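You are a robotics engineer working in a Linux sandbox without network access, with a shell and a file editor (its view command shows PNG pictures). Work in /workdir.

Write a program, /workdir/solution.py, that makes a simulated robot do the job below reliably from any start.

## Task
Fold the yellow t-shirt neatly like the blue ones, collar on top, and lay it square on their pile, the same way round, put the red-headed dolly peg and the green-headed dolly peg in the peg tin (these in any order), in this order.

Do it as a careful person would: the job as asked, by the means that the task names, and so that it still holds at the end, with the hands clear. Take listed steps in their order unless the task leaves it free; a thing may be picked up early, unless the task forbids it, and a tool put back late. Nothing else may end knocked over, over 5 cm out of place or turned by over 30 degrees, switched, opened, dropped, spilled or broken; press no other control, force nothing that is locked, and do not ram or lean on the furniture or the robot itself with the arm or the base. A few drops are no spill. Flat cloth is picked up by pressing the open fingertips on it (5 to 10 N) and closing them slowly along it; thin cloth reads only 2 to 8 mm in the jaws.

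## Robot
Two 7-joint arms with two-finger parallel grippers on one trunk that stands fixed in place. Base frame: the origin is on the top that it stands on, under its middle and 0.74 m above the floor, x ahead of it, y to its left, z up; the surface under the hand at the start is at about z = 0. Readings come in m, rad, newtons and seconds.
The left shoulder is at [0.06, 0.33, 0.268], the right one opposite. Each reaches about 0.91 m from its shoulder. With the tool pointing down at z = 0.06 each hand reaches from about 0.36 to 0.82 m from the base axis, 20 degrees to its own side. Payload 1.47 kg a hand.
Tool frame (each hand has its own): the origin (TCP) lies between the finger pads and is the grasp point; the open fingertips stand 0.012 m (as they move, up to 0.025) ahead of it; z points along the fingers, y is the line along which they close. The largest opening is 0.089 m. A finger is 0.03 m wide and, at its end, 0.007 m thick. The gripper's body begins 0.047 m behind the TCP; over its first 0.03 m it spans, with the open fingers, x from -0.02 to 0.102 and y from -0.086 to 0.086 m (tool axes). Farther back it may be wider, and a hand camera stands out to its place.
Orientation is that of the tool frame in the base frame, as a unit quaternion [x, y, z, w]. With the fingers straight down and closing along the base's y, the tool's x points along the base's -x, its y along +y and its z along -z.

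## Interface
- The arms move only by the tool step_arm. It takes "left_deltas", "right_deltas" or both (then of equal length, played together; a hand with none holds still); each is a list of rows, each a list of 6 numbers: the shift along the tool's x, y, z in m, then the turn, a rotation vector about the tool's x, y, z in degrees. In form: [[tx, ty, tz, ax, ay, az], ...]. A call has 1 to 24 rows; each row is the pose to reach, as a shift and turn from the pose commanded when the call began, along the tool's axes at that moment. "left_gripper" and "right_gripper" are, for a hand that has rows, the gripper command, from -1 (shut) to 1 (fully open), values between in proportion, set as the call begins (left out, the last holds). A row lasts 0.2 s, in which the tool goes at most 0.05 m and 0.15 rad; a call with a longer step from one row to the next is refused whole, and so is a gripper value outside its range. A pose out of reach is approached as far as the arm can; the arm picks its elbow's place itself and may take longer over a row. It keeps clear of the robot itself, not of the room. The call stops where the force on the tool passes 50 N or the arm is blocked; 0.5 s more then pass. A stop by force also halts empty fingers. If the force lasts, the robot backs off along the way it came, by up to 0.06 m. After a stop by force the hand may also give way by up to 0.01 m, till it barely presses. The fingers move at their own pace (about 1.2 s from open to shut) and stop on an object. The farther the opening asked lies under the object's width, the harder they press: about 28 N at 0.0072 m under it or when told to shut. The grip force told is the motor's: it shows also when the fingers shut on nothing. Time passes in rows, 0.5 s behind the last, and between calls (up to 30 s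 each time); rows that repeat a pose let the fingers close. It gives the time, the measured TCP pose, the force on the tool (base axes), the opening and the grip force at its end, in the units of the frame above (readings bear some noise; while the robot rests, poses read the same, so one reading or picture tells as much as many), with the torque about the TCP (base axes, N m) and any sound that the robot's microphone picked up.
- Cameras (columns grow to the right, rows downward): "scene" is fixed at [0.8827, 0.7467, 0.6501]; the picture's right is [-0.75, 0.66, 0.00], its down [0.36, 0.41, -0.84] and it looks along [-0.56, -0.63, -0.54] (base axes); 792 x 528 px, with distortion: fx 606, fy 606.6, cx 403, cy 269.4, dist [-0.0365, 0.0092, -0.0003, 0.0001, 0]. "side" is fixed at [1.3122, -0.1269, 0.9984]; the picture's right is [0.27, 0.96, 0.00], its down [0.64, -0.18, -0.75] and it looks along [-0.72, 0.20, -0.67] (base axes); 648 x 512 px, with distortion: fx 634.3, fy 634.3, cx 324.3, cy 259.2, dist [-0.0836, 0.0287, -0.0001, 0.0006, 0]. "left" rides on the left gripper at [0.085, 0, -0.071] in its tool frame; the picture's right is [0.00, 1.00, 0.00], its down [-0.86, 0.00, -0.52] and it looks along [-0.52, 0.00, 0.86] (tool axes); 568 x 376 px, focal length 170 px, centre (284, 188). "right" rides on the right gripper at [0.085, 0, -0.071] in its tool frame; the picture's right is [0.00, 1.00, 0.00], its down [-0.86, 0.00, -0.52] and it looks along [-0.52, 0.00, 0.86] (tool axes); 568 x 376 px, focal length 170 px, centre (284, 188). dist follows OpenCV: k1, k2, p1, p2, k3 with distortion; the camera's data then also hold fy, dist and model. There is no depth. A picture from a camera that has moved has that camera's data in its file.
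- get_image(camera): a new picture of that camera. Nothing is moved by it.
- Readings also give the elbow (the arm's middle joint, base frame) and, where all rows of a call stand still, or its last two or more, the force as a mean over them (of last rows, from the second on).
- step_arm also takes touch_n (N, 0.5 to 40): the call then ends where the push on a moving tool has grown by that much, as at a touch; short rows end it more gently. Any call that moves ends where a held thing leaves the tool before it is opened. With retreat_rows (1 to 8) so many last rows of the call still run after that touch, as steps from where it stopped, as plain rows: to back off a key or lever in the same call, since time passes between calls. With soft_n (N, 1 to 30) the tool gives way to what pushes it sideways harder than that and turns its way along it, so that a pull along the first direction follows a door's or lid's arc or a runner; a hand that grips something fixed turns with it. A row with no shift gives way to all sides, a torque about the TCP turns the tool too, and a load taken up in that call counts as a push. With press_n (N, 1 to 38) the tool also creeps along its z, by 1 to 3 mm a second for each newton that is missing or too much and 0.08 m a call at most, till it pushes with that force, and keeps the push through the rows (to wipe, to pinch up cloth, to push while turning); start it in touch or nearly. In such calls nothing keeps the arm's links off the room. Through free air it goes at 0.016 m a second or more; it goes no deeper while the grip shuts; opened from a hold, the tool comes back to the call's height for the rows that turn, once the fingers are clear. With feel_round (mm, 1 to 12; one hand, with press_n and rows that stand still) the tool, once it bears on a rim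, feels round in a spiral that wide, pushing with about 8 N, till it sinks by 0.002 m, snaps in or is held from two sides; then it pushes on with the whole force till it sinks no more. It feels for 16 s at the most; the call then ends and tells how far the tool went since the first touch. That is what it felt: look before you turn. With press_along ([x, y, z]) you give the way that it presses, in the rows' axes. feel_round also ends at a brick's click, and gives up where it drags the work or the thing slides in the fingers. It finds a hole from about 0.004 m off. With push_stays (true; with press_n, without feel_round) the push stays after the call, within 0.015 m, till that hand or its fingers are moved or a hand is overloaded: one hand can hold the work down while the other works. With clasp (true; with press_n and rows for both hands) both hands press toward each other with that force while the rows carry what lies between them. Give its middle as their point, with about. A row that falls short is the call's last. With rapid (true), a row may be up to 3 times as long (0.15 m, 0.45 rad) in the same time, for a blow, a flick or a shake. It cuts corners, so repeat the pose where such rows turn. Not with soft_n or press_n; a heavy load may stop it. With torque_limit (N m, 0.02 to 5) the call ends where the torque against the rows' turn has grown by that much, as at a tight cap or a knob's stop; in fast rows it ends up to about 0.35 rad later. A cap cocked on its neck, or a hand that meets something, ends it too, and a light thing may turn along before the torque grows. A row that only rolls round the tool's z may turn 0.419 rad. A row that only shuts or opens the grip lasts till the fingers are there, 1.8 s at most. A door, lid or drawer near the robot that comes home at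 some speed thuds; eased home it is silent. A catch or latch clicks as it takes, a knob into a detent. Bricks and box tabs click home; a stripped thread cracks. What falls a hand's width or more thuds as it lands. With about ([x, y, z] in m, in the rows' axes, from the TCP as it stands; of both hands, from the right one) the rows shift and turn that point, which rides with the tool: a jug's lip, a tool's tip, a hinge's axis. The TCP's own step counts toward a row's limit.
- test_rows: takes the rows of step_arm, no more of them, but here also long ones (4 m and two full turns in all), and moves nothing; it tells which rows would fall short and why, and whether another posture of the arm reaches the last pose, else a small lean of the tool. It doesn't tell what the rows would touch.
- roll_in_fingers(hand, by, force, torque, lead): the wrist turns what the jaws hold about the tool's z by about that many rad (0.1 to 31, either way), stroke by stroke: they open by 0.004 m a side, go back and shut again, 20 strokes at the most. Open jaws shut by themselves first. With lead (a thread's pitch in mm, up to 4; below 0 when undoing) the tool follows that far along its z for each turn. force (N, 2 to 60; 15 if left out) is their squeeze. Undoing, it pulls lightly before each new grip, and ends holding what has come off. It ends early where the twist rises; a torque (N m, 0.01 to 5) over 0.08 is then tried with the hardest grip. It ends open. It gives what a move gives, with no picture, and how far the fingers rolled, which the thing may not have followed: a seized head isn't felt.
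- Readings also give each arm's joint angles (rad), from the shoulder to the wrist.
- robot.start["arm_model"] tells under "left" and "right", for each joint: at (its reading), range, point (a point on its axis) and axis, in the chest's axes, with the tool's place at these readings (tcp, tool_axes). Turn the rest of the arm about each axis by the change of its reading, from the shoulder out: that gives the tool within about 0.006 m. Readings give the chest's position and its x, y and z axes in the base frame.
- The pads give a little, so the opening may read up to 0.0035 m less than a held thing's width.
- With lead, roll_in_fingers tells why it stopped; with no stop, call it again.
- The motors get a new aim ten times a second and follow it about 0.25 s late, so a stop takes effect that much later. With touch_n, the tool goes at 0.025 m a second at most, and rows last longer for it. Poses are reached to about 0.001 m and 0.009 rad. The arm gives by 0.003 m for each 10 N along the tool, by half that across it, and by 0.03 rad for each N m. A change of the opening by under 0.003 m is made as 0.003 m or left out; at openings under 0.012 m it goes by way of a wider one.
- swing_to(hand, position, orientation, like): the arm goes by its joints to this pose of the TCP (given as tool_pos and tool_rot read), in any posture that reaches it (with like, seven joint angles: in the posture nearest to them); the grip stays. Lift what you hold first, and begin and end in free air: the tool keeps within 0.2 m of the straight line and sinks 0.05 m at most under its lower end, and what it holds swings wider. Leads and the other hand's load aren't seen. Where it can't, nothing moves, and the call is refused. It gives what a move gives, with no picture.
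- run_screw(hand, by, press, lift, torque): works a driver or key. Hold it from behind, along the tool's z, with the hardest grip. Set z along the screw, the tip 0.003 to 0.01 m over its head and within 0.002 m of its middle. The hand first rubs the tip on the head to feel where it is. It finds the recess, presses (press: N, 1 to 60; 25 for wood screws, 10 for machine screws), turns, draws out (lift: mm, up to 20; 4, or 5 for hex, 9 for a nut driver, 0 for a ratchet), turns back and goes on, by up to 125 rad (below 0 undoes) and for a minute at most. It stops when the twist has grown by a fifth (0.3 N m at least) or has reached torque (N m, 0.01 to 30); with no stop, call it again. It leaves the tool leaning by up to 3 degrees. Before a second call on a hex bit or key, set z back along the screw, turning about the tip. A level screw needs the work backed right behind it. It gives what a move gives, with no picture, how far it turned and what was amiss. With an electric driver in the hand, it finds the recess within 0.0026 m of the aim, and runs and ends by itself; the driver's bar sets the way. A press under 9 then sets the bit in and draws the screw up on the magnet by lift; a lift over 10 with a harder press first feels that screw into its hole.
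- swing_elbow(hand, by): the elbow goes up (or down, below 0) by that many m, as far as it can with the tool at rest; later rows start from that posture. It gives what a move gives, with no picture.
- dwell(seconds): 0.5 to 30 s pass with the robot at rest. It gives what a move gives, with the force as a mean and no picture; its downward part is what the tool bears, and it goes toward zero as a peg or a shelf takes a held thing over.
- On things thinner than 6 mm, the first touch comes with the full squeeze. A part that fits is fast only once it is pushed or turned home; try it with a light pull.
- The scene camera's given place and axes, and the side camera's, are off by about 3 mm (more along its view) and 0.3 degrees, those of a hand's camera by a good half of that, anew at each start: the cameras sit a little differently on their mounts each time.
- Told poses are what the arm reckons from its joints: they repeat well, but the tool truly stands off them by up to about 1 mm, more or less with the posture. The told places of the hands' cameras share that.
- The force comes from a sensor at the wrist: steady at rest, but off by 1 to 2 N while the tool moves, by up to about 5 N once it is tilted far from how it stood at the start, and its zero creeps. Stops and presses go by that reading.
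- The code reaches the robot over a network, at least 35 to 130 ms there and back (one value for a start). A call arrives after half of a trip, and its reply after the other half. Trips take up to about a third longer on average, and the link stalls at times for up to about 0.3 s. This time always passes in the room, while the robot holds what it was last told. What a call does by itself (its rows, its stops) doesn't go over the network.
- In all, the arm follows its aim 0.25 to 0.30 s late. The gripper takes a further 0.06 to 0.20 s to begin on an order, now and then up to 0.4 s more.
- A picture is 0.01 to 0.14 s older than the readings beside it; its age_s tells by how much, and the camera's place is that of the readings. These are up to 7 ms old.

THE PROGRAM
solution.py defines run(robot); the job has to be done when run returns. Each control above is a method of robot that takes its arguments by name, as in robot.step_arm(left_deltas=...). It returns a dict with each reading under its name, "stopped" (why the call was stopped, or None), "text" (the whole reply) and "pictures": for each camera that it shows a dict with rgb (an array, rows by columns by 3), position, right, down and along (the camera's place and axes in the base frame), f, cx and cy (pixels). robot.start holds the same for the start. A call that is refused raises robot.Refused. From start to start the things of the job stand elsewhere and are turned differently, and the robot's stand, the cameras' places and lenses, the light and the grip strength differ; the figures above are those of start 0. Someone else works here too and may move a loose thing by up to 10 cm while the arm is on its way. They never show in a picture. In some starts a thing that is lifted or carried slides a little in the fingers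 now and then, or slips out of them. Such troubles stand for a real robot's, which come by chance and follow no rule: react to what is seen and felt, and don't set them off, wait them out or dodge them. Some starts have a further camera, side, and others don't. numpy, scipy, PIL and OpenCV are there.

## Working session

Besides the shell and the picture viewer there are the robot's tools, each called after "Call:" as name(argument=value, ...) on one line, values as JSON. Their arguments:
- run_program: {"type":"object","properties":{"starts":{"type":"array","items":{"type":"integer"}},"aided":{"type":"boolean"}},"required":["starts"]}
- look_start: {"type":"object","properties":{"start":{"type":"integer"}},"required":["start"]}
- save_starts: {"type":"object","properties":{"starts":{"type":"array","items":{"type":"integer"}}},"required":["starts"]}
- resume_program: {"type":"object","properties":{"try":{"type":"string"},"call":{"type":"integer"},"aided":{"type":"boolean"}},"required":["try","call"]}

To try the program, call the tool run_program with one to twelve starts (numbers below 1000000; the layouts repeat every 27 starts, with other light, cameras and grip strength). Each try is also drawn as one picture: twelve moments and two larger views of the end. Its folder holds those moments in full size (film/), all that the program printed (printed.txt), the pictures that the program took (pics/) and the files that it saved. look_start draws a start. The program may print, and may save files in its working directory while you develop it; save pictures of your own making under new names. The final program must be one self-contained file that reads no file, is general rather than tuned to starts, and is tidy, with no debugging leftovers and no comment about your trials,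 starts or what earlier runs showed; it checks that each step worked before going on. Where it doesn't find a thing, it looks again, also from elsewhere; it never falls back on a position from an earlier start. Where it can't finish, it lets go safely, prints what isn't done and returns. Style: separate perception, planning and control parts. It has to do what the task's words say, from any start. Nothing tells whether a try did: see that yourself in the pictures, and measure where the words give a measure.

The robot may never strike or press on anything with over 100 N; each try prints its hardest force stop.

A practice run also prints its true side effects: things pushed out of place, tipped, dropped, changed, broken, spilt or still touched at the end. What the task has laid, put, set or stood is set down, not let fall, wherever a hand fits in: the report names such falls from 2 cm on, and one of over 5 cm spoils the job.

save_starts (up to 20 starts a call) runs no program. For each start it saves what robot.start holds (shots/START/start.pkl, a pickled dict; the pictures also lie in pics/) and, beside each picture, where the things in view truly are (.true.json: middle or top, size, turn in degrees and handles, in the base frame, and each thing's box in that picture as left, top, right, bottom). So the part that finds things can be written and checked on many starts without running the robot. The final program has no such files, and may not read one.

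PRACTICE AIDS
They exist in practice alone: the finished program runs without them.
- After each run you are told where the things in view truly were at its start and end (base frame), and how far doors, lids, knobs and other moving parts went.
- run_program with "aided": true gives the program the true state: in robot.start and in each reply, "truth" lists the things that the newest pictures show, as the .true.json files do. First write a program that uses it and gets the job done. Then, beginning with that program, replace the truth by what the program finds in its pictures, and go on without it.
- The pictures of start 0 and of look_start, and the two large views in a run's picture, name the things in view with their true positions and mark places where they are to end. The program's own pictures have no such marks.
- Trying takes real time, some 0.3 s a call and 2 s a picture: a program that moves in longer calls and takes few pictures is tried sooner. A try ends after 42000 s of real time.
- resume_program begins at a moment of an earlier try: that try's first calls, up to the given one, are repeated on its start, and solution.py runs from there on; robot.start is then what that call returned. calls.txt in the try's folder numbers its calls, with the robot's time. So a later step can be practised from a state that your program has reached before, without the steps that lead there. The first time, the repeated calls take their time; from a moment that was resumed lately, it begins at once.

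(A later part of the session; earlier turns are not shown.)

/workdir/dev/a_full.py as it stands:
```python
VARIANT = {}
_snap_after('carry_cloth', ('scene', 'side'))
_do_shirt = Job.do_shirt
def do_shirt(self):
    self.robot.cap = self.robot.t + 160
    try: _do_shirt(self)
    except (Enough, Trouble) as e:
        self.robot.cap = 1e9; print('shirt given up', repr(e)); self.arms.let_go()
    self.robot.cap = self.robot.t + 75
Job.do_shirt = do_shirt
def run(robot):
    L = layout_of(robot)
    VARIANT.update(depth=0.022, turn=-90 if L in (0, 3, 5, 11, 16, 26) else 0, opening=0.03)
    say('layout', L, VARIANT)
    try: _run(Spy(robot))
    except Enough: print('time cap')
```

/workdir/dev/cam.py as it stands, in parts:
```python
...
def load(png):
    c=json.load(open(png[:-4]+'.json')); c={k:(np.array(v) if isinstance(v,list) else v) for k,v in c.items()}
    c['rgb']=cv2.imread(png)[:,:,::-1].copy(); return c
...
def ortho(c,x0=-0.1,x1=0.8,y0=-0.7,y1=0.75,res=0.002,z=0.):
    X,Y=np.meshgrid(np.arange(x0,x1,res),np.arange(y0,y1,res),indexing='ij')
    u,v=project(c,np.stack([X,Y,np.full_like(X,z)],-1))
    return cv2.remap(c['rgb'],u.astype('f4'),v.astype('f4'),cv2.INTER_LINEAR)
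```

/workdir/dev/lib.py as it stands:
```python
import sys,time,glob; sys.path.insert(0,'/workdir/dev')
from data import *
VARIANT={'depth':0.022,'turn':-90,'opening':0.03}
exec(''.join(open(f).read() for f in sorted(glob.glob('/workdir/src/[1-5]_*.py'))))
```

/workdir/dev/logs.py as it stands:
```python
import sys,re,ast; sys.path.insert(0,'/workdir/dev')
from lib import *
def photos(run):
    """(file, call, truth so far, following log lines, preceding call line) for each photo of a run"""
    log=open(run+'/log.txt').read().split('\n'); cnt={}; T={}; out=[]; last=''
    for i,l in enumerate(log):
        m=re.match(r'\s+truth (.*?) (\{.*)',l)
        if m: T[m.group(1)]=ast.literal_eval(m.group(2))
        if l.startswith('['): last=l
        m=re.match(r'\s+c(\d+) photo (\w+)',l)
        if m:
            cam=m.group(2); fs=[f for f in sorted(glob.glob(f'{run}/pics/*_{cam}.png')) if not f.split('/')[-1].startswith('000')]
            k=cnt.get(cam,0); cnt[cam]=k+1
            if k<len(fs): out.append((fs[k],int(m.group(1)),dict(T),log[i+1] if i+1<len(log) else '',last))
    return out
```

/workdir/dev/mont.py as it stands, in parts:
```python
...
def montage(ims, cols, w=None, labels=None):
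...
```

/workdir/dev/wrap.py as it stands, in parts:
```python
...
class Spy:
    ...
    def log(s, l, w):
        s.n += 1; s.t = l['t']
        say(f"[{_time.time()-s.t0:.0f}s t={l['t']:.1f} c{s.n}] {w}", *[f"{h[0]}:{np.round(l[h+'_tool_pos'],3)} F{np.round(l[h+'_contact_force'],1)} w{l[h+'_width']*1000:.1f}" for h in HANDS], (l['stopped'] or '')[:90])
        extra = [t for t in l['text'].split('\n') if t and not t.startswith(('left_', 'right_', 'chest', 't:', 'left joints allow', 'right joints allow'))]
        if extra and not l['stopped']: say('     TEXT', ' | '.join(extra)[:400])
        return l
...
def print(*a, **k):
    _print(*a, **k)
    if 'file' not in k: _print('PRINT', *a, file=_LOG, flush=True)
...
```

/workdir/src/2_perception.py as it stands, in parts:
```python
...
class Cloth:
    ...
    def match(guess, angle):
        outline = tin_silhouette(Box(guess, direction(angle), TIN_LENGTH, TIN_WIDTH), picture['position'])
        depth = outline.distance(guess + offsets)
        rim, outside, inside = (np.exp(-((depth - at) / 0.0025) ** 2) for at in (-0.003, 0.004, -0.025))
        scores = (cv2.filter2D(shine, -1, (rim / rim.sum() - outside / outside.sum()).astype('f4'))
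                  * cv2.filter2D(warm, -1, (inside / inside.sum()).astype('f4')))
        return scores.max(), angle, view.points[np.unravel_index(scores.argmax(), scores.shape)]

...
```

Call:
run_program(starts=[0,1,3,5,7,11,12,16,17,18,24,26], aided=true)

```text
start 0: the program ran to its end; ended at 217 s after 133 calls; force stops 0; side effects: none; picture: runs/015_start0/film.png
truly, at the start (base frame, m): yellow t-shirt middle [0.316, -0.126, 0.032], its own corners (two of the hem, then the upper outer ends) [[0.299, -0.049, 0.001], [0.318, -0.119, 0.001], [0.225, -0.19, 0.001], [0.384, -0.06, 0.001]], the middle of its top edge [0.306, -0.213, 0.005], 21% lying open; red-headed dolly peg middle [0.562, 0.356, 0.016], turned 39.0 degrees; peg tin top [0.442, 0.305, 0.012], turned 90.0 degrees; green-headed dolly peg middle [0.612, 0.286, 0.016], turned 4.0 degrees; folded blue t-shirt middle [0.519, 0.51, 0.039], turned 91.0 degrees; folded blue t-shirt middle [0.52, 0.518, 0.018], turned 89.0 degrees; linen board middle [0.52, 0.515, 0.004], turned 90.0 degrees; peg tin middle [0.442, 0.305, 0.031], turned 90.0 degrees; peg board middle [0.52, 0.305, 0.004], turned 90.0 degrees
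truly, at the end (base frame, m): yellow t-shirt middle [0.33, -0.05, 0.009], its own corners (two of the hem, then the upper outer ends) [[0.483, -0.141, 0.002], [0.35, -0.257, 0.002], [0.426, -0.131, 0.016], [0.346, 0.112, 0.01]], the middle of its top edge [0.323, 0.096, 0.033], 58% lying open; red-headed dolly peg middle [0.459, 0.301, 0.02], turned 89.0 degrees; peg tin top [0.442, 0.305, 0.012], turned 90.0 degrees; green-headed dolly peg middle [0.43, 0.311, 0.02], turned -90.0 degrees; peg tin middle [0.442, 0.305, 0.031], turned 90.0 degrees; peg board middle [0.52, 0.305, 0.004], turned 90.0 degrees; folded blue t-shirt middle [0.519, 0.51, 0.039], turned 91.0 degrees; ironing basket middle [0.478, -0.379, 0.04], turned -171.0 degrees; folded blue t-shirt middle [0.52, 0.518, 0.018], turned 89.0 degrees; linen board middle [0.52, 0.515, 0.004], turned 90.0 degrees
shirt given up Enough()
Done: the yellow shirt lies folded on the pile, and both pegs are in the tin.

start 1: the program ran to its end; ended at 215 s after 142 calls; force stops 0; side effects: none; picture: runs/015_start1/film.png
truly, at the start (base frame, m): yellow t-shirt middle [0.424, -0.191, 0.032], its own corners (two of the hem, then the upper outer ends) [[0.439, -0.113, 0.001], [0.429, -0.185, 0.001], [0.316, -0.215, 0.001], [0.513, -0.156, 0.001]], the middle of its top edge [0.382, -0.267, 0.005], 21% lying open; red-headed dolly peg middle [0.565, 0.193, 0.016], turned -98.0 degrees; peg tin top [0.451, 0.176, 0.012], turned 88.0 degrees; green-headed dolly peg middle [0.656, 0.233, 0.016], turned -29.0 degrees; folded blue t-shirt middle [0.519, 0.41, 0.039], turned 91.0 degrees; peg tin middle [0.451, 0.176, 0.031], turned 88.0 degrees; folded blue t-shirt middle [0.52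, 0.419, 0.018], turned 89.0 degrees; linen board middle [0.52, 0.415, 0.004], turned 90.0 degrees; peg board middle [0.529, 0.174, 0.004], turned 88.0 degrees
truly, at the end (base frame, m): yellow t-shirt middle [0.393, -0.06, 0.02], its own corners (two of the hem, then the upper outer ends) [[0.448, -0.199, 0.002], [0.389, -0.163, 0.002], [0.324, 0.026, 0.005], [0.38, -0.141, 0.003]], the middle of its top edge [0.314, 0.055, 0.026], 23% lying open; red-headed dolly peg middle [0.468, 0.184, 0.02], turned -91.0 degrees; peg tin top [0.452, 0.176, 0.012], turned 89.0 degrees; green-headed dolly peg middle [0.445, 0.188, 0.02], turned -90.0 degrees; peg tin middle [0.452, 0.176, 0.031], turned 89.0 degrees; peg board middle [0.529, 0.174, 0.004], turned 88.0 degrees; folded blue t-shirt middle [0.519, 0.41, 0.039], turned 91.0 degrees; folded blue t-shirt middle [0.52, 0.419, 0.018], turned 89.0 degrees; linen board middle [0.52, 0.415, 0.004], turned 90.0 degrees; ironing basket middle [0.539, -0.485, 0.04], turned 164.0 degrees
shirt given up Enough()
Done: the yellow shirt lies folded on the pile, and both pegs are in the tin.

start 3: the program ran to its end; ended at 268 s after 177 calls; force stops 0; side effects: none; picture: runs/015_start3/film.png
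truly, at the start (base frame, m): yellow t-shirt middle [0.316, -0.238, 0.032], its own corners (two of the hem, then the upper outer ends) [[0.298, -0.161, 0.001], [0.318, -0.23, 0.001], [0.226, -0.304, 0.001], [0.383, -0.171, 0.001]], the middle of its top edge [0.307, -0.325, 0.005], 21% lying open; red-headed dolly peg middle [0.571, 0.29, 0.008], turned 6.0 degrees; peg tin top [0.442, 0.205, 0.012], turned 90.0 degrees; green-headed dolly peg middle [0.651, 0.165, 0.016], turned 178.0 degrees; peg tin middle [0.442, 0.205, 0.031], turned 90.0 degrees; peg board middle [0.52, 0.205, 0.004], turned 90.0 degrees; folded blue t-shirt middle [0.519, 0.41, 0.039], turned 91.0 degrees; folded blue t-shirt middle [0.52, 0.418, 0.018], turned 89.0 degrees; linen board middle [0.52, 0.415, 0.004], turned 90.0 degrees
truly, at the end (base frame, m): yellow t-shirt middle [0.479, -0.08, 0.014], its own corners (two of the hem, then the upper outer ends) [[0.556, -0.037, 0.008], [0.546, -0.198, 0.007], [0.497, -0.142, 0.019], [0.461, -0.02, 0.009]], the middle of its top edge [0.589, -0.065, 0.002], 28% lying open; red-headed dolly peg middle [0.329, 0.267, 0.008], turned -75.0 degrees; peg tin top [0.385, 0.264, 0.011], turned 106.0 degrees; green-headed dolly peg middle [0.392, 0.262, 0.021], turned 105.0 degrees; peg tin middle [0.382, 0.264, 0.03], turned 106.0 degrees; folded blue t-shirt middle [0.52, 0.412, 0.039], turned 90.0 degrees; peg board middle [0.52, 0.228, 0.004], turned 87.0 degrees; folded blue t-shirt middle [0.52, 0.419, 0.018], turned 88.0 degrees; linen board middle [0.52, 0.415, 0.004], turned 90.0 degrees
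A move on the shirt failed: the cloth is not in the jaws
A move on the shirt failed: the cloth is not in the jaws
shirt given up Enough()
A try with the red peg failed: the fingers met something on the way down
A try with the red peg failed: it is no longer where it was seen
A try with the red peg failed: it is no longer where it was seen
A try with the red peg failed: it is no longer where it was seen
A try with the red peg failed: it is no longer where it was seen
Not done: the pegs are not both in the tin (not in the tin: the red peg).

start 5: the program ran to its end; ended at 254 s after 188 calls; force stops 0; side effects: none; picture: runs/015_start5/film.png
truly, at the start (base frame, m): yellow t-shirt middle [0.242, -0.19, 0.032], its own corners (two of the hem, then the upper outer ends) [[0.264, -0.113, 0.001], [0.247, -0.185, 0.001], [0.131, -0.203, 0.001], [0.333, -0.164, 0.001]], the middle of its top edge [0.192, -0.261, 0.005], 21% lying open; red-headed dolly peg middle [0.438, 0.195, 0.016], turned -62.0 degrees; peg tin top [0.292, 0.255, 0.012], turned 90.0 degrees; green-headed dolly peg middle [0.409, 0.266, 0.016], turned -175.0 degrees; folded blue t-shirt middle [0.398, 0.452, 0.039], turned 93.0 degrees; folded blue t-shirt middle [0.398, 0.459, 0.018], turned 90.0 degrees; linen board middle [0.399, 0.457, 0.004], turned 92.0 degrees; peg board middle [0.37, 0.255, 0.004], turned 90.0 degrees; peg tin middle [0.292, 0.255, 0.031], turned 90.0 degrees; ironing basket middle [0.343, -0.408, 0.04], turned 174.0 degrees
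truly, at the end (base frame, m): yellow t-shirt middle [0.428, 0.434, 0.056], its own corners (two of the hem, then the upper outer ends) [[0.5, 0.282, 0.011], [0.47, 0.368, 0.021], [0.408, 0.482, 0.056], [0.44, 0.365, 0.056]], the middle of its top edge [0.316, 0.456, 0.051], 37% lying open; red-headed dolly peg middle [0.452, 0.292, 0.016], turned 33.0 degrees; peg tin top [0.292, 0.255, 0.012], turned 90.0 degrees; green-headed dolly peg middle [0.406, 0.28, 0.016], turned -146.0 degrees; peg tin middle [0.292, 0.255, 0.031], turned 90.0 degrees; peg board middle [0.37, 0.255, 0.004], turned 90.0 degrees; folded blue t-shirt middle [0.399, 0.452, 0.039], turned 93.0 degrees; ironing basket middle [0.343, -0.41, 0.04], turned 174.0 degrees; folded blue t-shirt middle [0.398, 0.459, 0.018], turned 90.0 degrees; linen board middle [0.4, 0.457, 0.004], turned 92.0 degrees
shirt given up Enough()
A try with the red peg failed: the red peg cannot be found
A try with the green peg failed: the fingers met something on the way down
A try with the red peg failed: the red peg cannot be found
A try with the green peg failed: the fingers met something on the way down
A try with the red peg failed: the red peg cannot be found
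A try with the green peg failed: the fingers met something on the way down
A try with the red peg failed: the red peg cannot be found
time cap

start 7: the program ran to its end; ended at 222 s after 136 calls; force stops 0; side effects: none; picture: runs/015_start7/film.png
truly, at the start (base frame, m): yellow t-shirt middle [0.433, -0.224, 0.032], its own corners (two of the hem, then the upper outer ends) [[0.401, -0.151, 0.001], [0.434, -0.217, 0.001], [0.357, -0.306, 0.001], [0.486, -0.145, 0.001]], the middle of its top edge [0.441, -0.311, 0.005], 21% lying open; red-headed dolly peg middle [0.536, 0.162, 0.016], turned 115.0 degrees; peg tin top [0.442, 0.205, 0.012], turned 90.0 degrees; green-headed dolly peg middle [0.647, 0.122, 0.014], turned 92.0 degrees; peg tin middle [0.442, 0.205, 0.031], turned 90.0 degrees; peg board middle [0.52, 0.205, 0.004], turned 90.0 degrees; folded blue t-shirt middle [0.567, 0.405, 0.039], turned 94.0 degrees; folded blue t-shirt middle [0.565, 0.411, 0.018], turned 92.0 degrees; linen board middle [0.568, 0.41, 0.004], turned 93.0 degrees; ironing basket middle [0.501, -0.476, 0.04], turned 178.0 degrees
truly, at the end (base frame, m): yellow t-shirt middle [0.593, 0.431, 0.06], its own corners (two of the hem, then the upper outer ends) [[0.534, 0.409, 0.059], [0.571, 0.493, 0.051], [0.579, 0.41, 0.054], [0.62, 0.318, 0.017]], the middle of its top edge [0.589, 0.312, 0.043], 32% lying open; red-headed dolly peg middle [0.439, 0.274, 0.02], turned 100.0 degrees; peg tin top [0.425, 0.273, 0.012], turned 100.0 degrees; green-headed dolly peg middle [0.414, 0.269, 0.02], turned 98.0 degrees; peg tin middle [0.425, 0.273, 0.031], turned 100.0 degrees; peg board middle [0.517, 0.247, 0.004], turned 88.0 degrees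; folded blue t-shirt middle [0.57, 0.42, 0.039], turned 90.0 degrees; folded blue t-shirt middle [0.571, 0.429, 0.018], turned 87.0 degrees; linen board middle [0.571, 0.425, 0.004], turned 88.0 degrees; ironing basket middle [0.501, -0.476, 0.04], turned 178.0 degrees
A move on the shirt failed: the cloth is not in the jaws
shirt given up Enough()
Done: the yellow shirt lies folded on the pile, and both pegs are in the tin.

start 11: the program ran to its end; ended at 214 s after 143 calls; force stops 0; side effects: none; picture: runs/015_start11/film.png
truly, at the start (base frame, m): yellow t-shirt middle [0.202, -0.002, 0.032], its own corners (two of the hem, then the upper outer ends) [[0.187, 0.077, 0.001], [0.204, 0.006, 0.001], [0.109, -0.063, 0.001], [0.271, 0.063, 0.001]], the middle of its top edge [0.19, -0.088, 0.005], 20% lying open; red-headed dolly peg middle [0.393, 0.326, 0.016], turned 120.0 degrees; peg tin top [0.299, 0.337, 0.012], turned 94.0 degrees; green-headed dolly peg middle [0.502, 0.308, 0.016], turned 135.0 degrees; folded blue t-shirt middle [0.366, 0.56, 0.039], turned 88.0 degrees; folded blue t-shirt middle [0.368, 0.571, 0.018], turned 85.0 degrees; linen board middle [0.368, 0.565, 0.004], turned 86.0 degrees; peg tin middle [0.299, 0.337, 0.031], turned 94.0 degrees; peg board middle [0.377, 0.342, 0.004], turned 94.0 degrees
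truly, at the end (base frame, m): yellow t-shirt middle [0.367, 0.009, 0.012], its own corners (two of the hem, then the upper outer ends) [[0.381, 0.059, 0.008], [0.495, -0.052, 0.012], [0.37, 0.051, 0.021], [0.317, 0.042, 0.013]], the middle of its top edge [0.361, 0.148, 0.002], 35% lying open; red-headed dolly peg middle [0.323, 0.339, 0.02], turned 93.0 degrees; peg tin top [0.302, 0.337, 0.012], turned 94.0 degrees; green-headed dolly peg middle [0.295, 0.34, 0.02], turned 94.0 degrees; peg tin middle [0.302, 0.337, 0.031], turned 94.0 degrees; peg board middle [0.377, 0.342, 0.004], turned 94.0 degrees; ironing basket middle [0.322, -0.347, 0.04], turned 173.0 degrees; folded blue t-shirt middle [0.366, 0.56, 0.039], turned 88.0 degrees; folded blue t-shirt middle [0.368, 0.571, 0.018], turned 85.0 degrees; linen board middle [0.368, 0.565, 0.004], turned 86.0 degrees
A move on the shirt failed: a hand cannot reach its place
A move on the shirt failed: the cloth is not in the jaws
shirt given up Enough()
Done: the yellow shirt lies folded on the pile, and both pegs are in the tin.

start 12: the program ran to its end; ended at 216 s after 135 calls; force stops 0; side effects: none; picture: runs/015_start12/film.png
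truly, at the start (base frame, m): yellow t-shirt middle [0.425, -0.161, 0.032], its own corners (two of the hem, then the upper outer ends) [[0.39, -0.089, 0.001], [0.425, -0.153, 0.001], [0.352, -0.245, 0.001], [0.475, -0.08, 0.001]], the middle of its top edge [0.436, -0.247, 0.005], 21% lying open; red-headed dolly peg middle [0.54, 0.205, 0.016], turned 96.0 degrees; peg tin top [0.442, 0.205, 0.012], turned 90.0 degrees; green-headed dolly peg middle [0.641, 0.194, 0.016], turned -129.0 degrees; peg tin middle [0.442, 0.205, 0.031], turned 90.0 degrees; peg board middle [0.52, 0.205, 0.004], turned 90.0 degrees; folded blue t-shirt middle [0.531, 0.405, 0.039], turned 93.0 degrees
truly, at the end (base frame, m): yellow t-shirt middle [0.429, -0.193, 0.026], its own corners (two of the hem, then the upper outer ends) [[0.408, -0.231, 0.008], [0.422, -0.2, 0.001], [0.472, -0.119, 0.001], [0.363, -0.232, 0.001]], the middle of its top edge [0.436, -0.152, 0.022], 17% lying open; red-headed dolly peg middle [0.461, 0.201, 0.02], turned 90.0 degrees; peg tin top [0.443, 0.202, 0.012], turned 91.0 degrees; green-headed dolly peg middle [0.433, 0.207, 0.02], turned -90.0 degrees; peg tin middle [0.443, 0.202, 0.031], turned 91.0 degrees; peg board middle [0.522, 0.205, 0.004], turned 93.0 degrees; folded blue t-shirt middle [0.531, 0.405, 0.039], turned 93.0 degrees; folded blue t-shirt middle [0.53, 0.412, 0.018], turned 90.0 degrees; linen board middle [0.532, 0.41, 0.004], turned 92.0 degrees; ironing basket middle [0.547, -0.486, 0.04], turned 177.0 degrees
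A move on the shirt failed: stopped in row 10 (left hand): the held thing left the tool; the commanded pose is now the measured one
shirt given up Enough()
Done: the yellow shirt lies folded on the pile, and both pegs are in the tin.

start 16: the program ran to its end; ended at 216 s after 132 calls; force stops 0; side effects: none; picture: runs/015_start16/film.png
truly, at the start (base frame, m): yellow t-shirt middle [0.233, -0.073, 0.032], its own corners (two of the hem, then the upper outer ends) [[0.211, 0.004, 0.001], [0.235, -0.065, 0.001], [0.147, -0.143, 0.001], [0.296, -0.002, 0.001]], the middle of its top edge [0.229, -0.16, 0.005], 20% lying open; red-headed dolly peg middle [0.439, 0.276, 0.016], turned 177.0 degrees; peg tin top [0.304, 0.322, 0.012], turned 99.0 degrees; green-headed dolly peg middle [0.401, 0.363, 0.016], turned -116.0 degrees; folded blue t-shirt middle [0.425, 0.556, 0.039], turned 94.0 degrees; folded blue t-shirt middle [0.423, 0.562, 0.018], turned 92.0 degrees; linen board middle [0.426, 0.561, 0.004], turned 93.0 degrees; peg board middle [0.381, 0.333, 0.004], turned 99.0 degrees; peg tin middle [0.304, 0.322, 0.031], turned 99.0 degrees
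truly, at the end (base frame, m): yellow t-shirt middle [0.286, 0.032, 0.015], its own corners (two of the hem, then the upper outer ends) [[0.42, 0.033, 0.007], [0.347, -0.155, 0.002], [0.403, -0.007, 0.02], [0.276, 0.103, 0.032]], the middle of its top edge [0.228, 0.165, 0.003], 40% lying open; red-headed dolly peg middle [0.321, 0.317, 0.02], turned 97.0 degrees; peg tin top [0.303, 0.322, 0.012], turned 99.0 degrees; green-headed dolly peg middle [0.291, 0.323, 0.02], turned -82.0 degrees; peg tin middle [0.303, 0.322, 0.031], turned 99.0 degrees; peg board middle [0.381, 0.333, 0.004], turned 99.0 degrees; ironing basket middle [0.358, -0.332, 0.04], turned 167.0 degrees; folded blue t-shirt middle [0.425, 0.556, 0.039], turned 94.0 degrees; folded blue t-shirt middle [0.423, 0.562, 0.018], turned 92.0 degrees; linen board middle [0.426, 0.561, 0.004], turned 93.0 degrees
shirt given up Enough()
Done: the yellow shirt lies folded on the pile, and both pegs are in the tin.

start 17: the program ran to its end; ended at 213 s after 128 calls; force stops 0; side effects: none; picture: runs/015_start17/film.png
truly, at the start (base frame, m): yellow t-shirt middle [0.41, -0.171, 0.032], its own corners (two of the hem, then the upper outer ends) [[0.407, -0.091, 0.001], [0.414, -0.164, 0.001], [0.31, -0.219, 0.001], [0.488, -0.116, 0.001]], the middle of its top edge [0.387, -0.255, 0.005], 21% lying open; red-headed dolly peg middle [0.524, 0.125, 0.016], turned -89.0 degrees; peg tin top [0.45, 0.194, 0.012], turned 86.0 degrees; green-headed dolly peg middle [0.593, 0.211, 0.016], turned -104.0 degrees; peg tin middle [0.45, 0.194, 0.031], turned 86.0 degrees; peg board middle [0.528, 0.188, 0.004], turned 86.0 degrees; folded blue t-shirt middle [0.519, 0.41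, 0.039], turned 91.0 degrees; folded blue t-shirt middle [0.52, 0.419, 0.018], turned 89.0 degrees; linen board middle [0.52, 0.415, 0.004], turned 90.0 degrees; ironing basket middle [0.509, -0.479, 0.04], turned 175.0 degrees
truly, at the end (base frame, m): yellow t-shirt middle [0.321, -0.114, 0.008], its own corners (two of the hem, then the upper outer ends) [[0.448, -0.035, 0.016], [0.209, 0.077, 0.009], [0.508, -0.048, 0.001], [0.304, -0.313, 0.014]], the middle of its top edge [0.376, -0.265, 0.002], 53% lying open; red-headed dolly peg middle [0.461, 0.199, 0.02], turned -94.0 degrees; peg tin top [0.448, 0.194, 0.012], turned 86.0 degrees; green-headed dolly peg middle [0.435, 0.203, 0.02], turned -94.0 degrees; peg tin middle [0.448, 0.194, 0.031], turned 86.0 degrees; peg board middle [0.528, 0.188, 0.004], turned 86.0 degrees; folded blue t-shirt middle [0.519, 0.41, 0.039], turned 91.0 degrees; folded blue t-shirt middle [0.52, 0.419, 0.018], turned 89.0 degrees; linen board middle [0.52, 0.415, 0.004], turned 90.0 degrees; ironing basket middle [0.509, -0.479, 0.04], turned 175.0 degrees
shirt given up Enough()
Done: the yellow shirt lies folded on the pile, and both pegs are in the tin.

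start 18: the program ran to its end; ended at 251 s after 183 calls; force stops 1, the hardest at 58 N; side effects: none; picture: runs/015_start18/film.png
truly, at the start (base frame, m): yellow t-shirt middle [0.27, -0.176, 0.032], its own corners (two of the hem, then the upper outer ends) [[0.262, -0.097, 0.001], [0.273, -0.17, 0.001], [0.173, -0.23, 0.001], [0.345, -0.118, 0.001]], the middle of its top edge [0.251, -0.262, 0.005], 21% lying open; red-headed dolly peg middle [0.372, 0.274, 0.016], turned -92.0 degrees; peg tin top [0.296, 0.23, 0.012], turned 93.0 degrees; green-headed dolly peg middle [0.496, 0.18, 0.016], turned -137.0 degrees; folded blue t-shirt middle [0.369, 0.46, 0.039], turned 91.0 degrees; peg board middle [0.373, 0.234, 0.004], turned 93.0 degrees; peg tin middle [0.296, 0.23, 0.031], turned 93.0 degrees; folded blue t-shirt middle [0.37, 0.468, 0.018], turned 89.0 degrees; linen board middle [0.37, 0.465, 0.004], turned 90.0 degrees
truly, at the end (base frame, m): yellow t-shirt middle [0.399, 0.088, 0.03], its own corners (two of the hem, then the upper outer ends) [[0.442, 0.163, 0.007], [0.433, -0.032, 0.009], [0.453, 0.16, 0.023], [0.391, 0.081, 0.051]], the middle of its top edge [0.457, 0.113, 0.021], 17% lying open; red-headed dolly peg middle [0.314, 0.233, 0.02], turned -84.0 degrees; peg tin top [0.302, 0.226, 0.012], turned 97.0 degrees; green-headed dolly peg middle [0.497, 0.182, 0.016], turned -145.0 degrees; ironing basket middle [0.333, -0.418, 0.04], turned 172.0 degrees; peg tin middle [0.302, 0.226, 0.031], turned 97.0 degrees
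A move on the shirt failed: stopped in row 10 (right hand): the held thing left the tool; the commanded pose is now the measured one
A move on the shirt failed: stopped in row 11 (left hand): the force on the tool passed its limit at 58 N (the readings are from after the stop); the commanded pose is now the measured one
shirt given up Enough()
A try with the green peg failed: the green peg cannot be found
A try with the green peg failed: the green peg cannot be found
A try with the green peg failed: the green peg cannot be found
A try with the green peg failed: the green peg cannot be found
A try with the green peg failed: the green peg cannot be found
time cap

start 24: the program ran to its end; ended at 220 s after 145 calls; force stops 0; side effects: none; picture: runs/015_start24/film.png
truly, at the start (base frame, m): yellow t-shirt middle [0.18, -0.033, 0.032], its own corners (two of the hem, then the upper outer ends) [[0.184, 0.047, 0.001], [0.184, -0.027, 0.001], [0.075, -0.071, 0.001], [0.263, 0.013, 0.001]], the middle of its top edge [0.148, -0.114, 0.005], 21% lying open; red-headed dolly peg middle [0.36, 0.306, 0.016], turned 163.0 degrees; peg tin top [0.242, 0.265, 0.012], turned 90.0 degrees; green-headed dolly peg middle [0.457, 0.23, 0.015], turned -161.0 degrees; peg tin middle [0.242, 0.265, 0.031], turned 90.0 degrees; peg board middle [0.32, 0.265, 0.004], turned 90.0 degrees; folded blue t-shirt middle [0.329, 0.502, 0.039], turned 92.0 degrees; folded blue t-shirt middle [0.33, 0.51, 0.018], turned 90.0 degrees; linen board middle [0.33, 0.507, 0.004], turned 91.0 degrees
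truly, at the end (base frame, m): yellow t-shirt middle [0.374, -0.125, 0.017], its own corners (two of the hem, then the upper outer ends) [[0.351, 0.033, 0.013], [0.468, -0.083, 0.019], [0.444, -0.092, 0.022], [0.241, -0.16, 0.011]], the middle of its top edge [0.34, -0.091, 0.028], 31% lying open; red-headed dolly peg middle [0.259, 0.265, 0.02], turned 94.0 degrees; peg tin top [0.245, 0.265, 0.012], turned 94.0 degrees; green-headed dolly peg middle [0.236, 0.265, 0.02], turned 92.0 degrees; peg tin middle [0.245, 0.265, 0.031], turned 94.0 degrees; peg board middle [0.319, 0.269, 0.004], turned 92.0 degrees; ironing basket middle [0.313, -0.388, 0.04], turned 172.0 degrees; folded blue t-shirt middle [0.329, 0.502, 0.039], turned 92.0 degrees; folded blue t-shirt middle [0.33, 0.51, 0.018], turned 90.0 degrees; linen board middle [0.33, 0.507, 0.004], turned 91.0 degrees
A move on the shirt failed: a hand cannot reach its place
A move on the shirt failed: the cloth is not in the jaws
shirt given up Enough()
Done: the yellow shirt lies folded on the pile, and both pegs are in the tin.

start 26: the program ran to its end; ended at 212 s after 135 calls; force stops 0; side effects: none; picture: runs/015_start26/film.png
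truly, at the start (base frame, m): yellow t-shirt middle [0.303, -0.112, 0.032], its own corners (two of the hem, then the upper outer ends) [[0.28, -0.035, 0.001], [0.304, -0.104, 0.001], [0.217, -0.183, 0.001], [0.365, -0.04, 0.001]], the middle of its top edge [0.3, -0.199, 0.005], 21% lying open; red-headed dolly peg middle [0.439, 0.236, 0.016], turned 47.0 degrees; peg tin top [0.342, 0.255, 0.012], turned 90.0 degrees; green-headed dolly peg middle [0.559, 0.242, 0.015], turned -139.0 degrees; folded blue t-shirt middle [0.413, 0.46, 0.039], turned 89.0 degrees; peg tin middle [0.342, 0.255, 0.031], turned 90.0 degrees; peg board middle [0.42, 0.255, 0.004], turned 90.0 degrees; folded blue t-shirt middle [0.414, 0.47, 0.018], turned 86.0 degrees; linen board middle [0.414, 0.465, 0.004], turned 87.0 degrees
truly, at the end (base frame, m): yellow t-shirt middle [0.315, -0.063, 0.009], its own corners (two of the hem, then the upper outer ends) [[0.429, 0.016, 0.006], [0.216, 0.134, 0.005], [0.515, -0.024, 0.008], [0.286, -0.243, 0.016]], the middle of its top edge [0.351, -0.219, 0.002], 53% lying open; red-headed dolly peg middle [0.359, 0.253, 0.02], turned 89.0 degrees; peg tin top [0.342, 0.255, 0.012], turned 90.0 degrees; green-headed dolly peg middle [0.332, 0.262, 0.02], turned -90.0 degrees; peg tin middle [0.342, 0.255, 0.031], turned 90.0 degrees; peg board middle [0.42, 0.255, 0.004], turned 90.0 degrees; folded blue t-shirt middle [0.413, 0.46, 0.039], turned 89.0 degrees; folded blue t-shirt middle [0.414, 0.47, 0.018], turned 86.0 degrees; linen board middle [0.414, 0.465, 0.004], turned 87.0 degrees; ironing basket middle [0.432, -0.423, 0.04], turned 172.0 degrees
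shirt given up Enough()
Done: the yellow shirt lies folded on the pile, and both pegs are in the tin.
```

```bash
cd /workdir
cat > dev/story.py <<'EOF'
import sys,re; sys.path.insert(0,'/workdir/dev')
from logs import *
def looks(run):
    out=[]
    for f,c,T,nxt,last in photos(run):
        if 'find_cloth' in nxt: out.append((f,c,T,nxt,last))
    return out
def actions(run):
    seq=[]
    for l in open(run+'/log.txt'):
        m=re.match(r'\[\d+s t=([\d.]+) c(\d+)\] (\S+)',l)
        if m:
            w=[x for x in m.group(3).split('/') if x in ('drag_heap','stretch_by_sleeves','smooth_hem','lay_by_hem','fold','fold_in_half','bring_to_pile','slide_in','tug','let_go','do_pegs')]
            if w and (not seq or seq[-1][0]!=w[-1] or seq[-1][2]): seq.append([w[-1],int(m.group(2)),False])
            if not w and seq: seq[-1][2]=True
            if w and w[0]=='do_pegs': break
    return seq
def top_of(f,T,px=200,size=0.6):
    c=load(f); t=T['yellow t-shirt']['centre']; z=0.06 if t[2]>0.045 else 0.005
    return ortho(c,max(0.04,t[0]-size/2),max(0.04,t[0]-size/2)+size,t[1]-size/2,t[1]+size/2,res=size/px,z=z)[:px,:px,::-1].copy()
if __name__=='__main__':
    runs=sorted(glob.glob(f'/workdir/runs/{sys.argv[1]}_*'),key=lambda r:int(r.split('start')[1]))
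    if sys.argv[3:]: runs=[r for r in runs if r.split('start')[1] in sys.argv[3:]]
    N=int(sys.argv[2]); ims=[];lab=[]
    for run in runs:
        A=actions(run); n=run.split('start')[1]
        print(n,' '.join(f'{a[:9]}@{c}' for a,c,_ in A))
        L=[x for x in looks(run) if x[1]>A[0][1]][:N]
        for f,c,T,nxt,last in L:
            ims.append(top_of(f,T,1600//N)); lab.append(f'{n} c{c} '+[a for a,k,_ in A if k<c][-1][:9])
        ims+=[None]*(N-len(L)); lab+=['']*(N-len(L))
    cv2.imwrite('/workdir/tmp/a.png',montage(ims,N,None,lab))
EOF
python3 dev/story.py 015 9 0 1 3 5 7 11
```

```text
0 stretch_b@10 lay_by_he@25 smooth_he@40 fold@45 fold@54 fold_in_h@63 bring_to_@72 stretch_b@92 let_go@105 do_pegs@106
1 stretch_b@10 lay_by_he@25 fold@40 fold@49 fold_in_h@58 bring_to_@67 bring_to_@85 stretch_b@106 let_go@112 do_pegs@115
3 drag_heap@20 stretch_b@27 smooth_he@44 lay_by_he@50 let_go@53 lay_by_he@58 let_go@61 lay_by_he@66 fold@81 fold@90 fold_in_h@99 bring_to_@108 let_go@116 do_pegs@119
5 stretch_b@10 lay_by_he@26 fold@41 fold@50 fold_in_h@59 bring_to_@68 bring_to_@86 tug@104 let_go@111 do_pegs@114
7 drag_heap@10 stretch_b@17 smooth_he@34 lay_by_he@40 let_go@43 lay_by_he@48 fold@63 fold@72 fold_in_h@81 bring_to_@90 let_go@105 do_pegs@108
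11 drag_heap@10 stretch_b@17 let_go@18 stretch_b@23 lay_by_he@38 fold@53 let_go@56 fold@61 fold@70 fold_in_h@79 bring_to_@88 stretch_b@108 let_go@113 do_pegs@116
```

View /workdir/tmp/a.png

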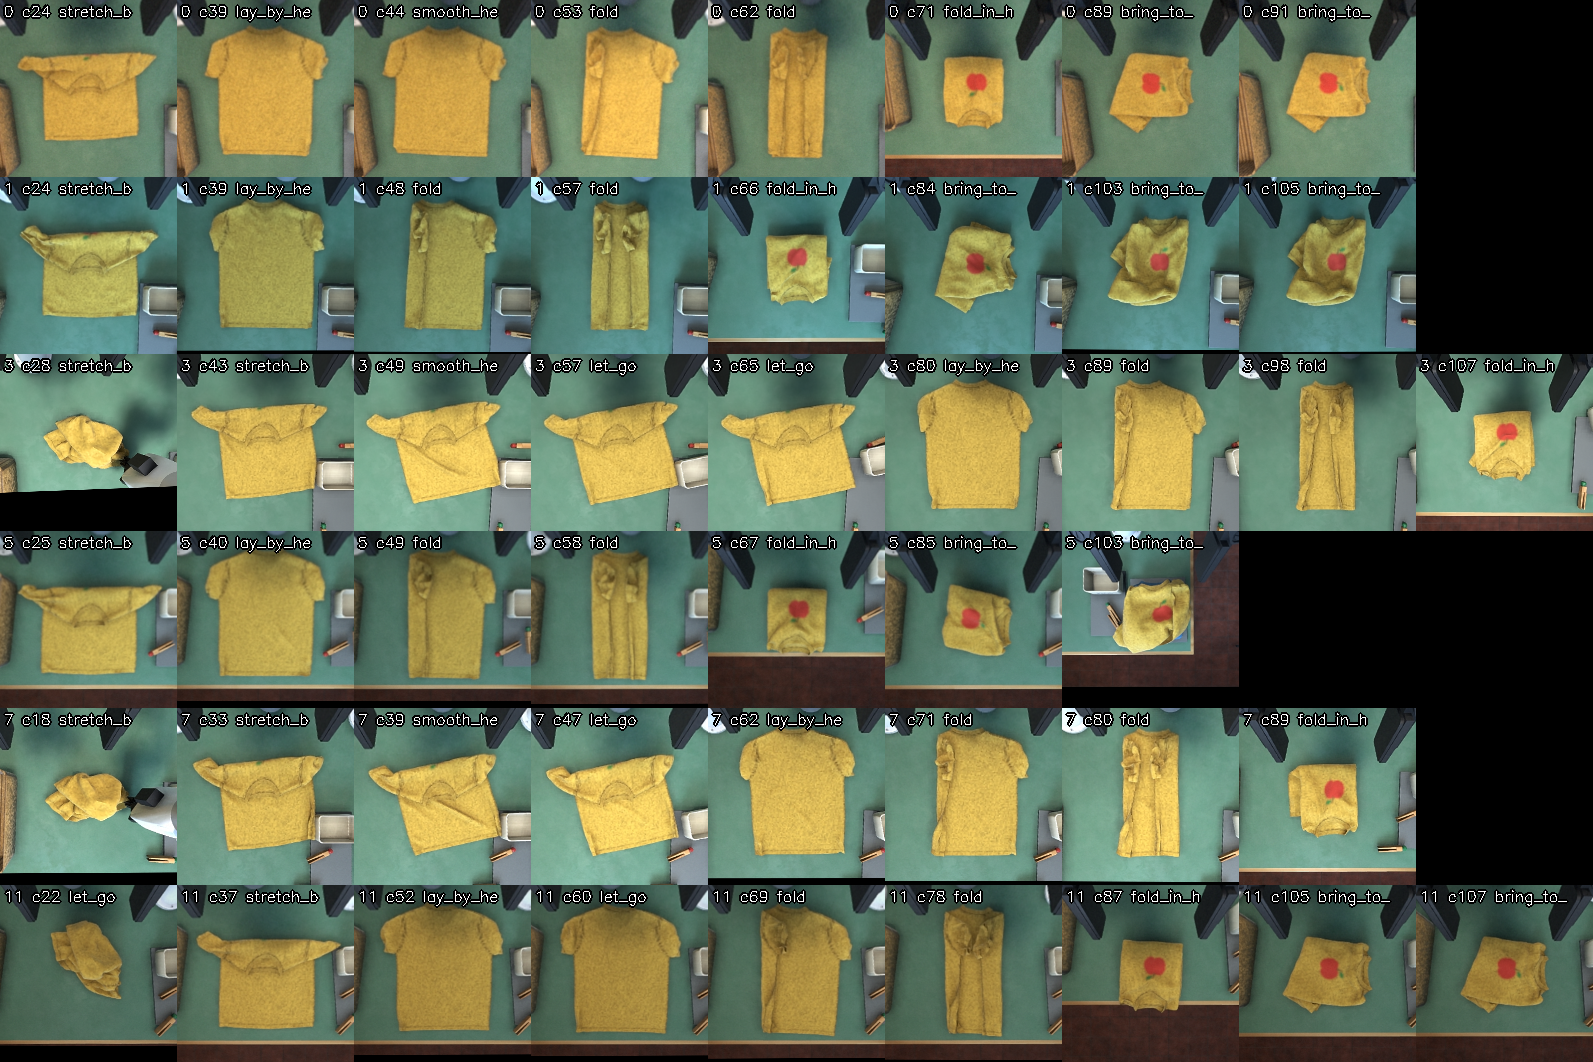

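```bash
cd /workdir; python3 dev/story.py 015 9 12 16 17 18 24 26
```

```text
12 stretch_b@10 lay_by_he@25 smooth_he@40 fold@45 fold@54 fold_in_h@63 bring_to_@72 stretch_b@92 let_go@98 stretch_b@105 let_go@106 do_pegs@107
16 stretch_b@10 lay_by_he@25 fold@40 fold@49 fold_in_h@58 bring_to_@67 stretch_b@87 drag_heap@103 let_go@104 do_pegs@105
17 stretch_b@10 lay_by_he@25 fold@40 fold@49 fold_in_h@58 bring_to_@67 stretch_b@87 let_go@100 do_pegs@101
18 drag_heap@10 stretch_b@17 lay_by_he@34 fold@49 fold@58 fold_in_h@67 bring_to_@76 stretch_b@96 let_go@102 stretch_b@109 let_go@110 do_pegs@111
24 drag_heap@12 stretch_b@19 let_go@20 stretch_b@25 lay_by_he@40 let_go@43 lay_by_he@48 smooth_he@63 fold@69 fold@78 fold_in_h@87 slide_in@96 bring_to_@101 let_go@115 do_pegs@118
26 stretch_b@10 lay_by_he@25 smooth_he@40 fold@45 fold@54 fold_in_h@63 bring_to_@72 stretch_b@92 let_go@107 do_pegs@108
```

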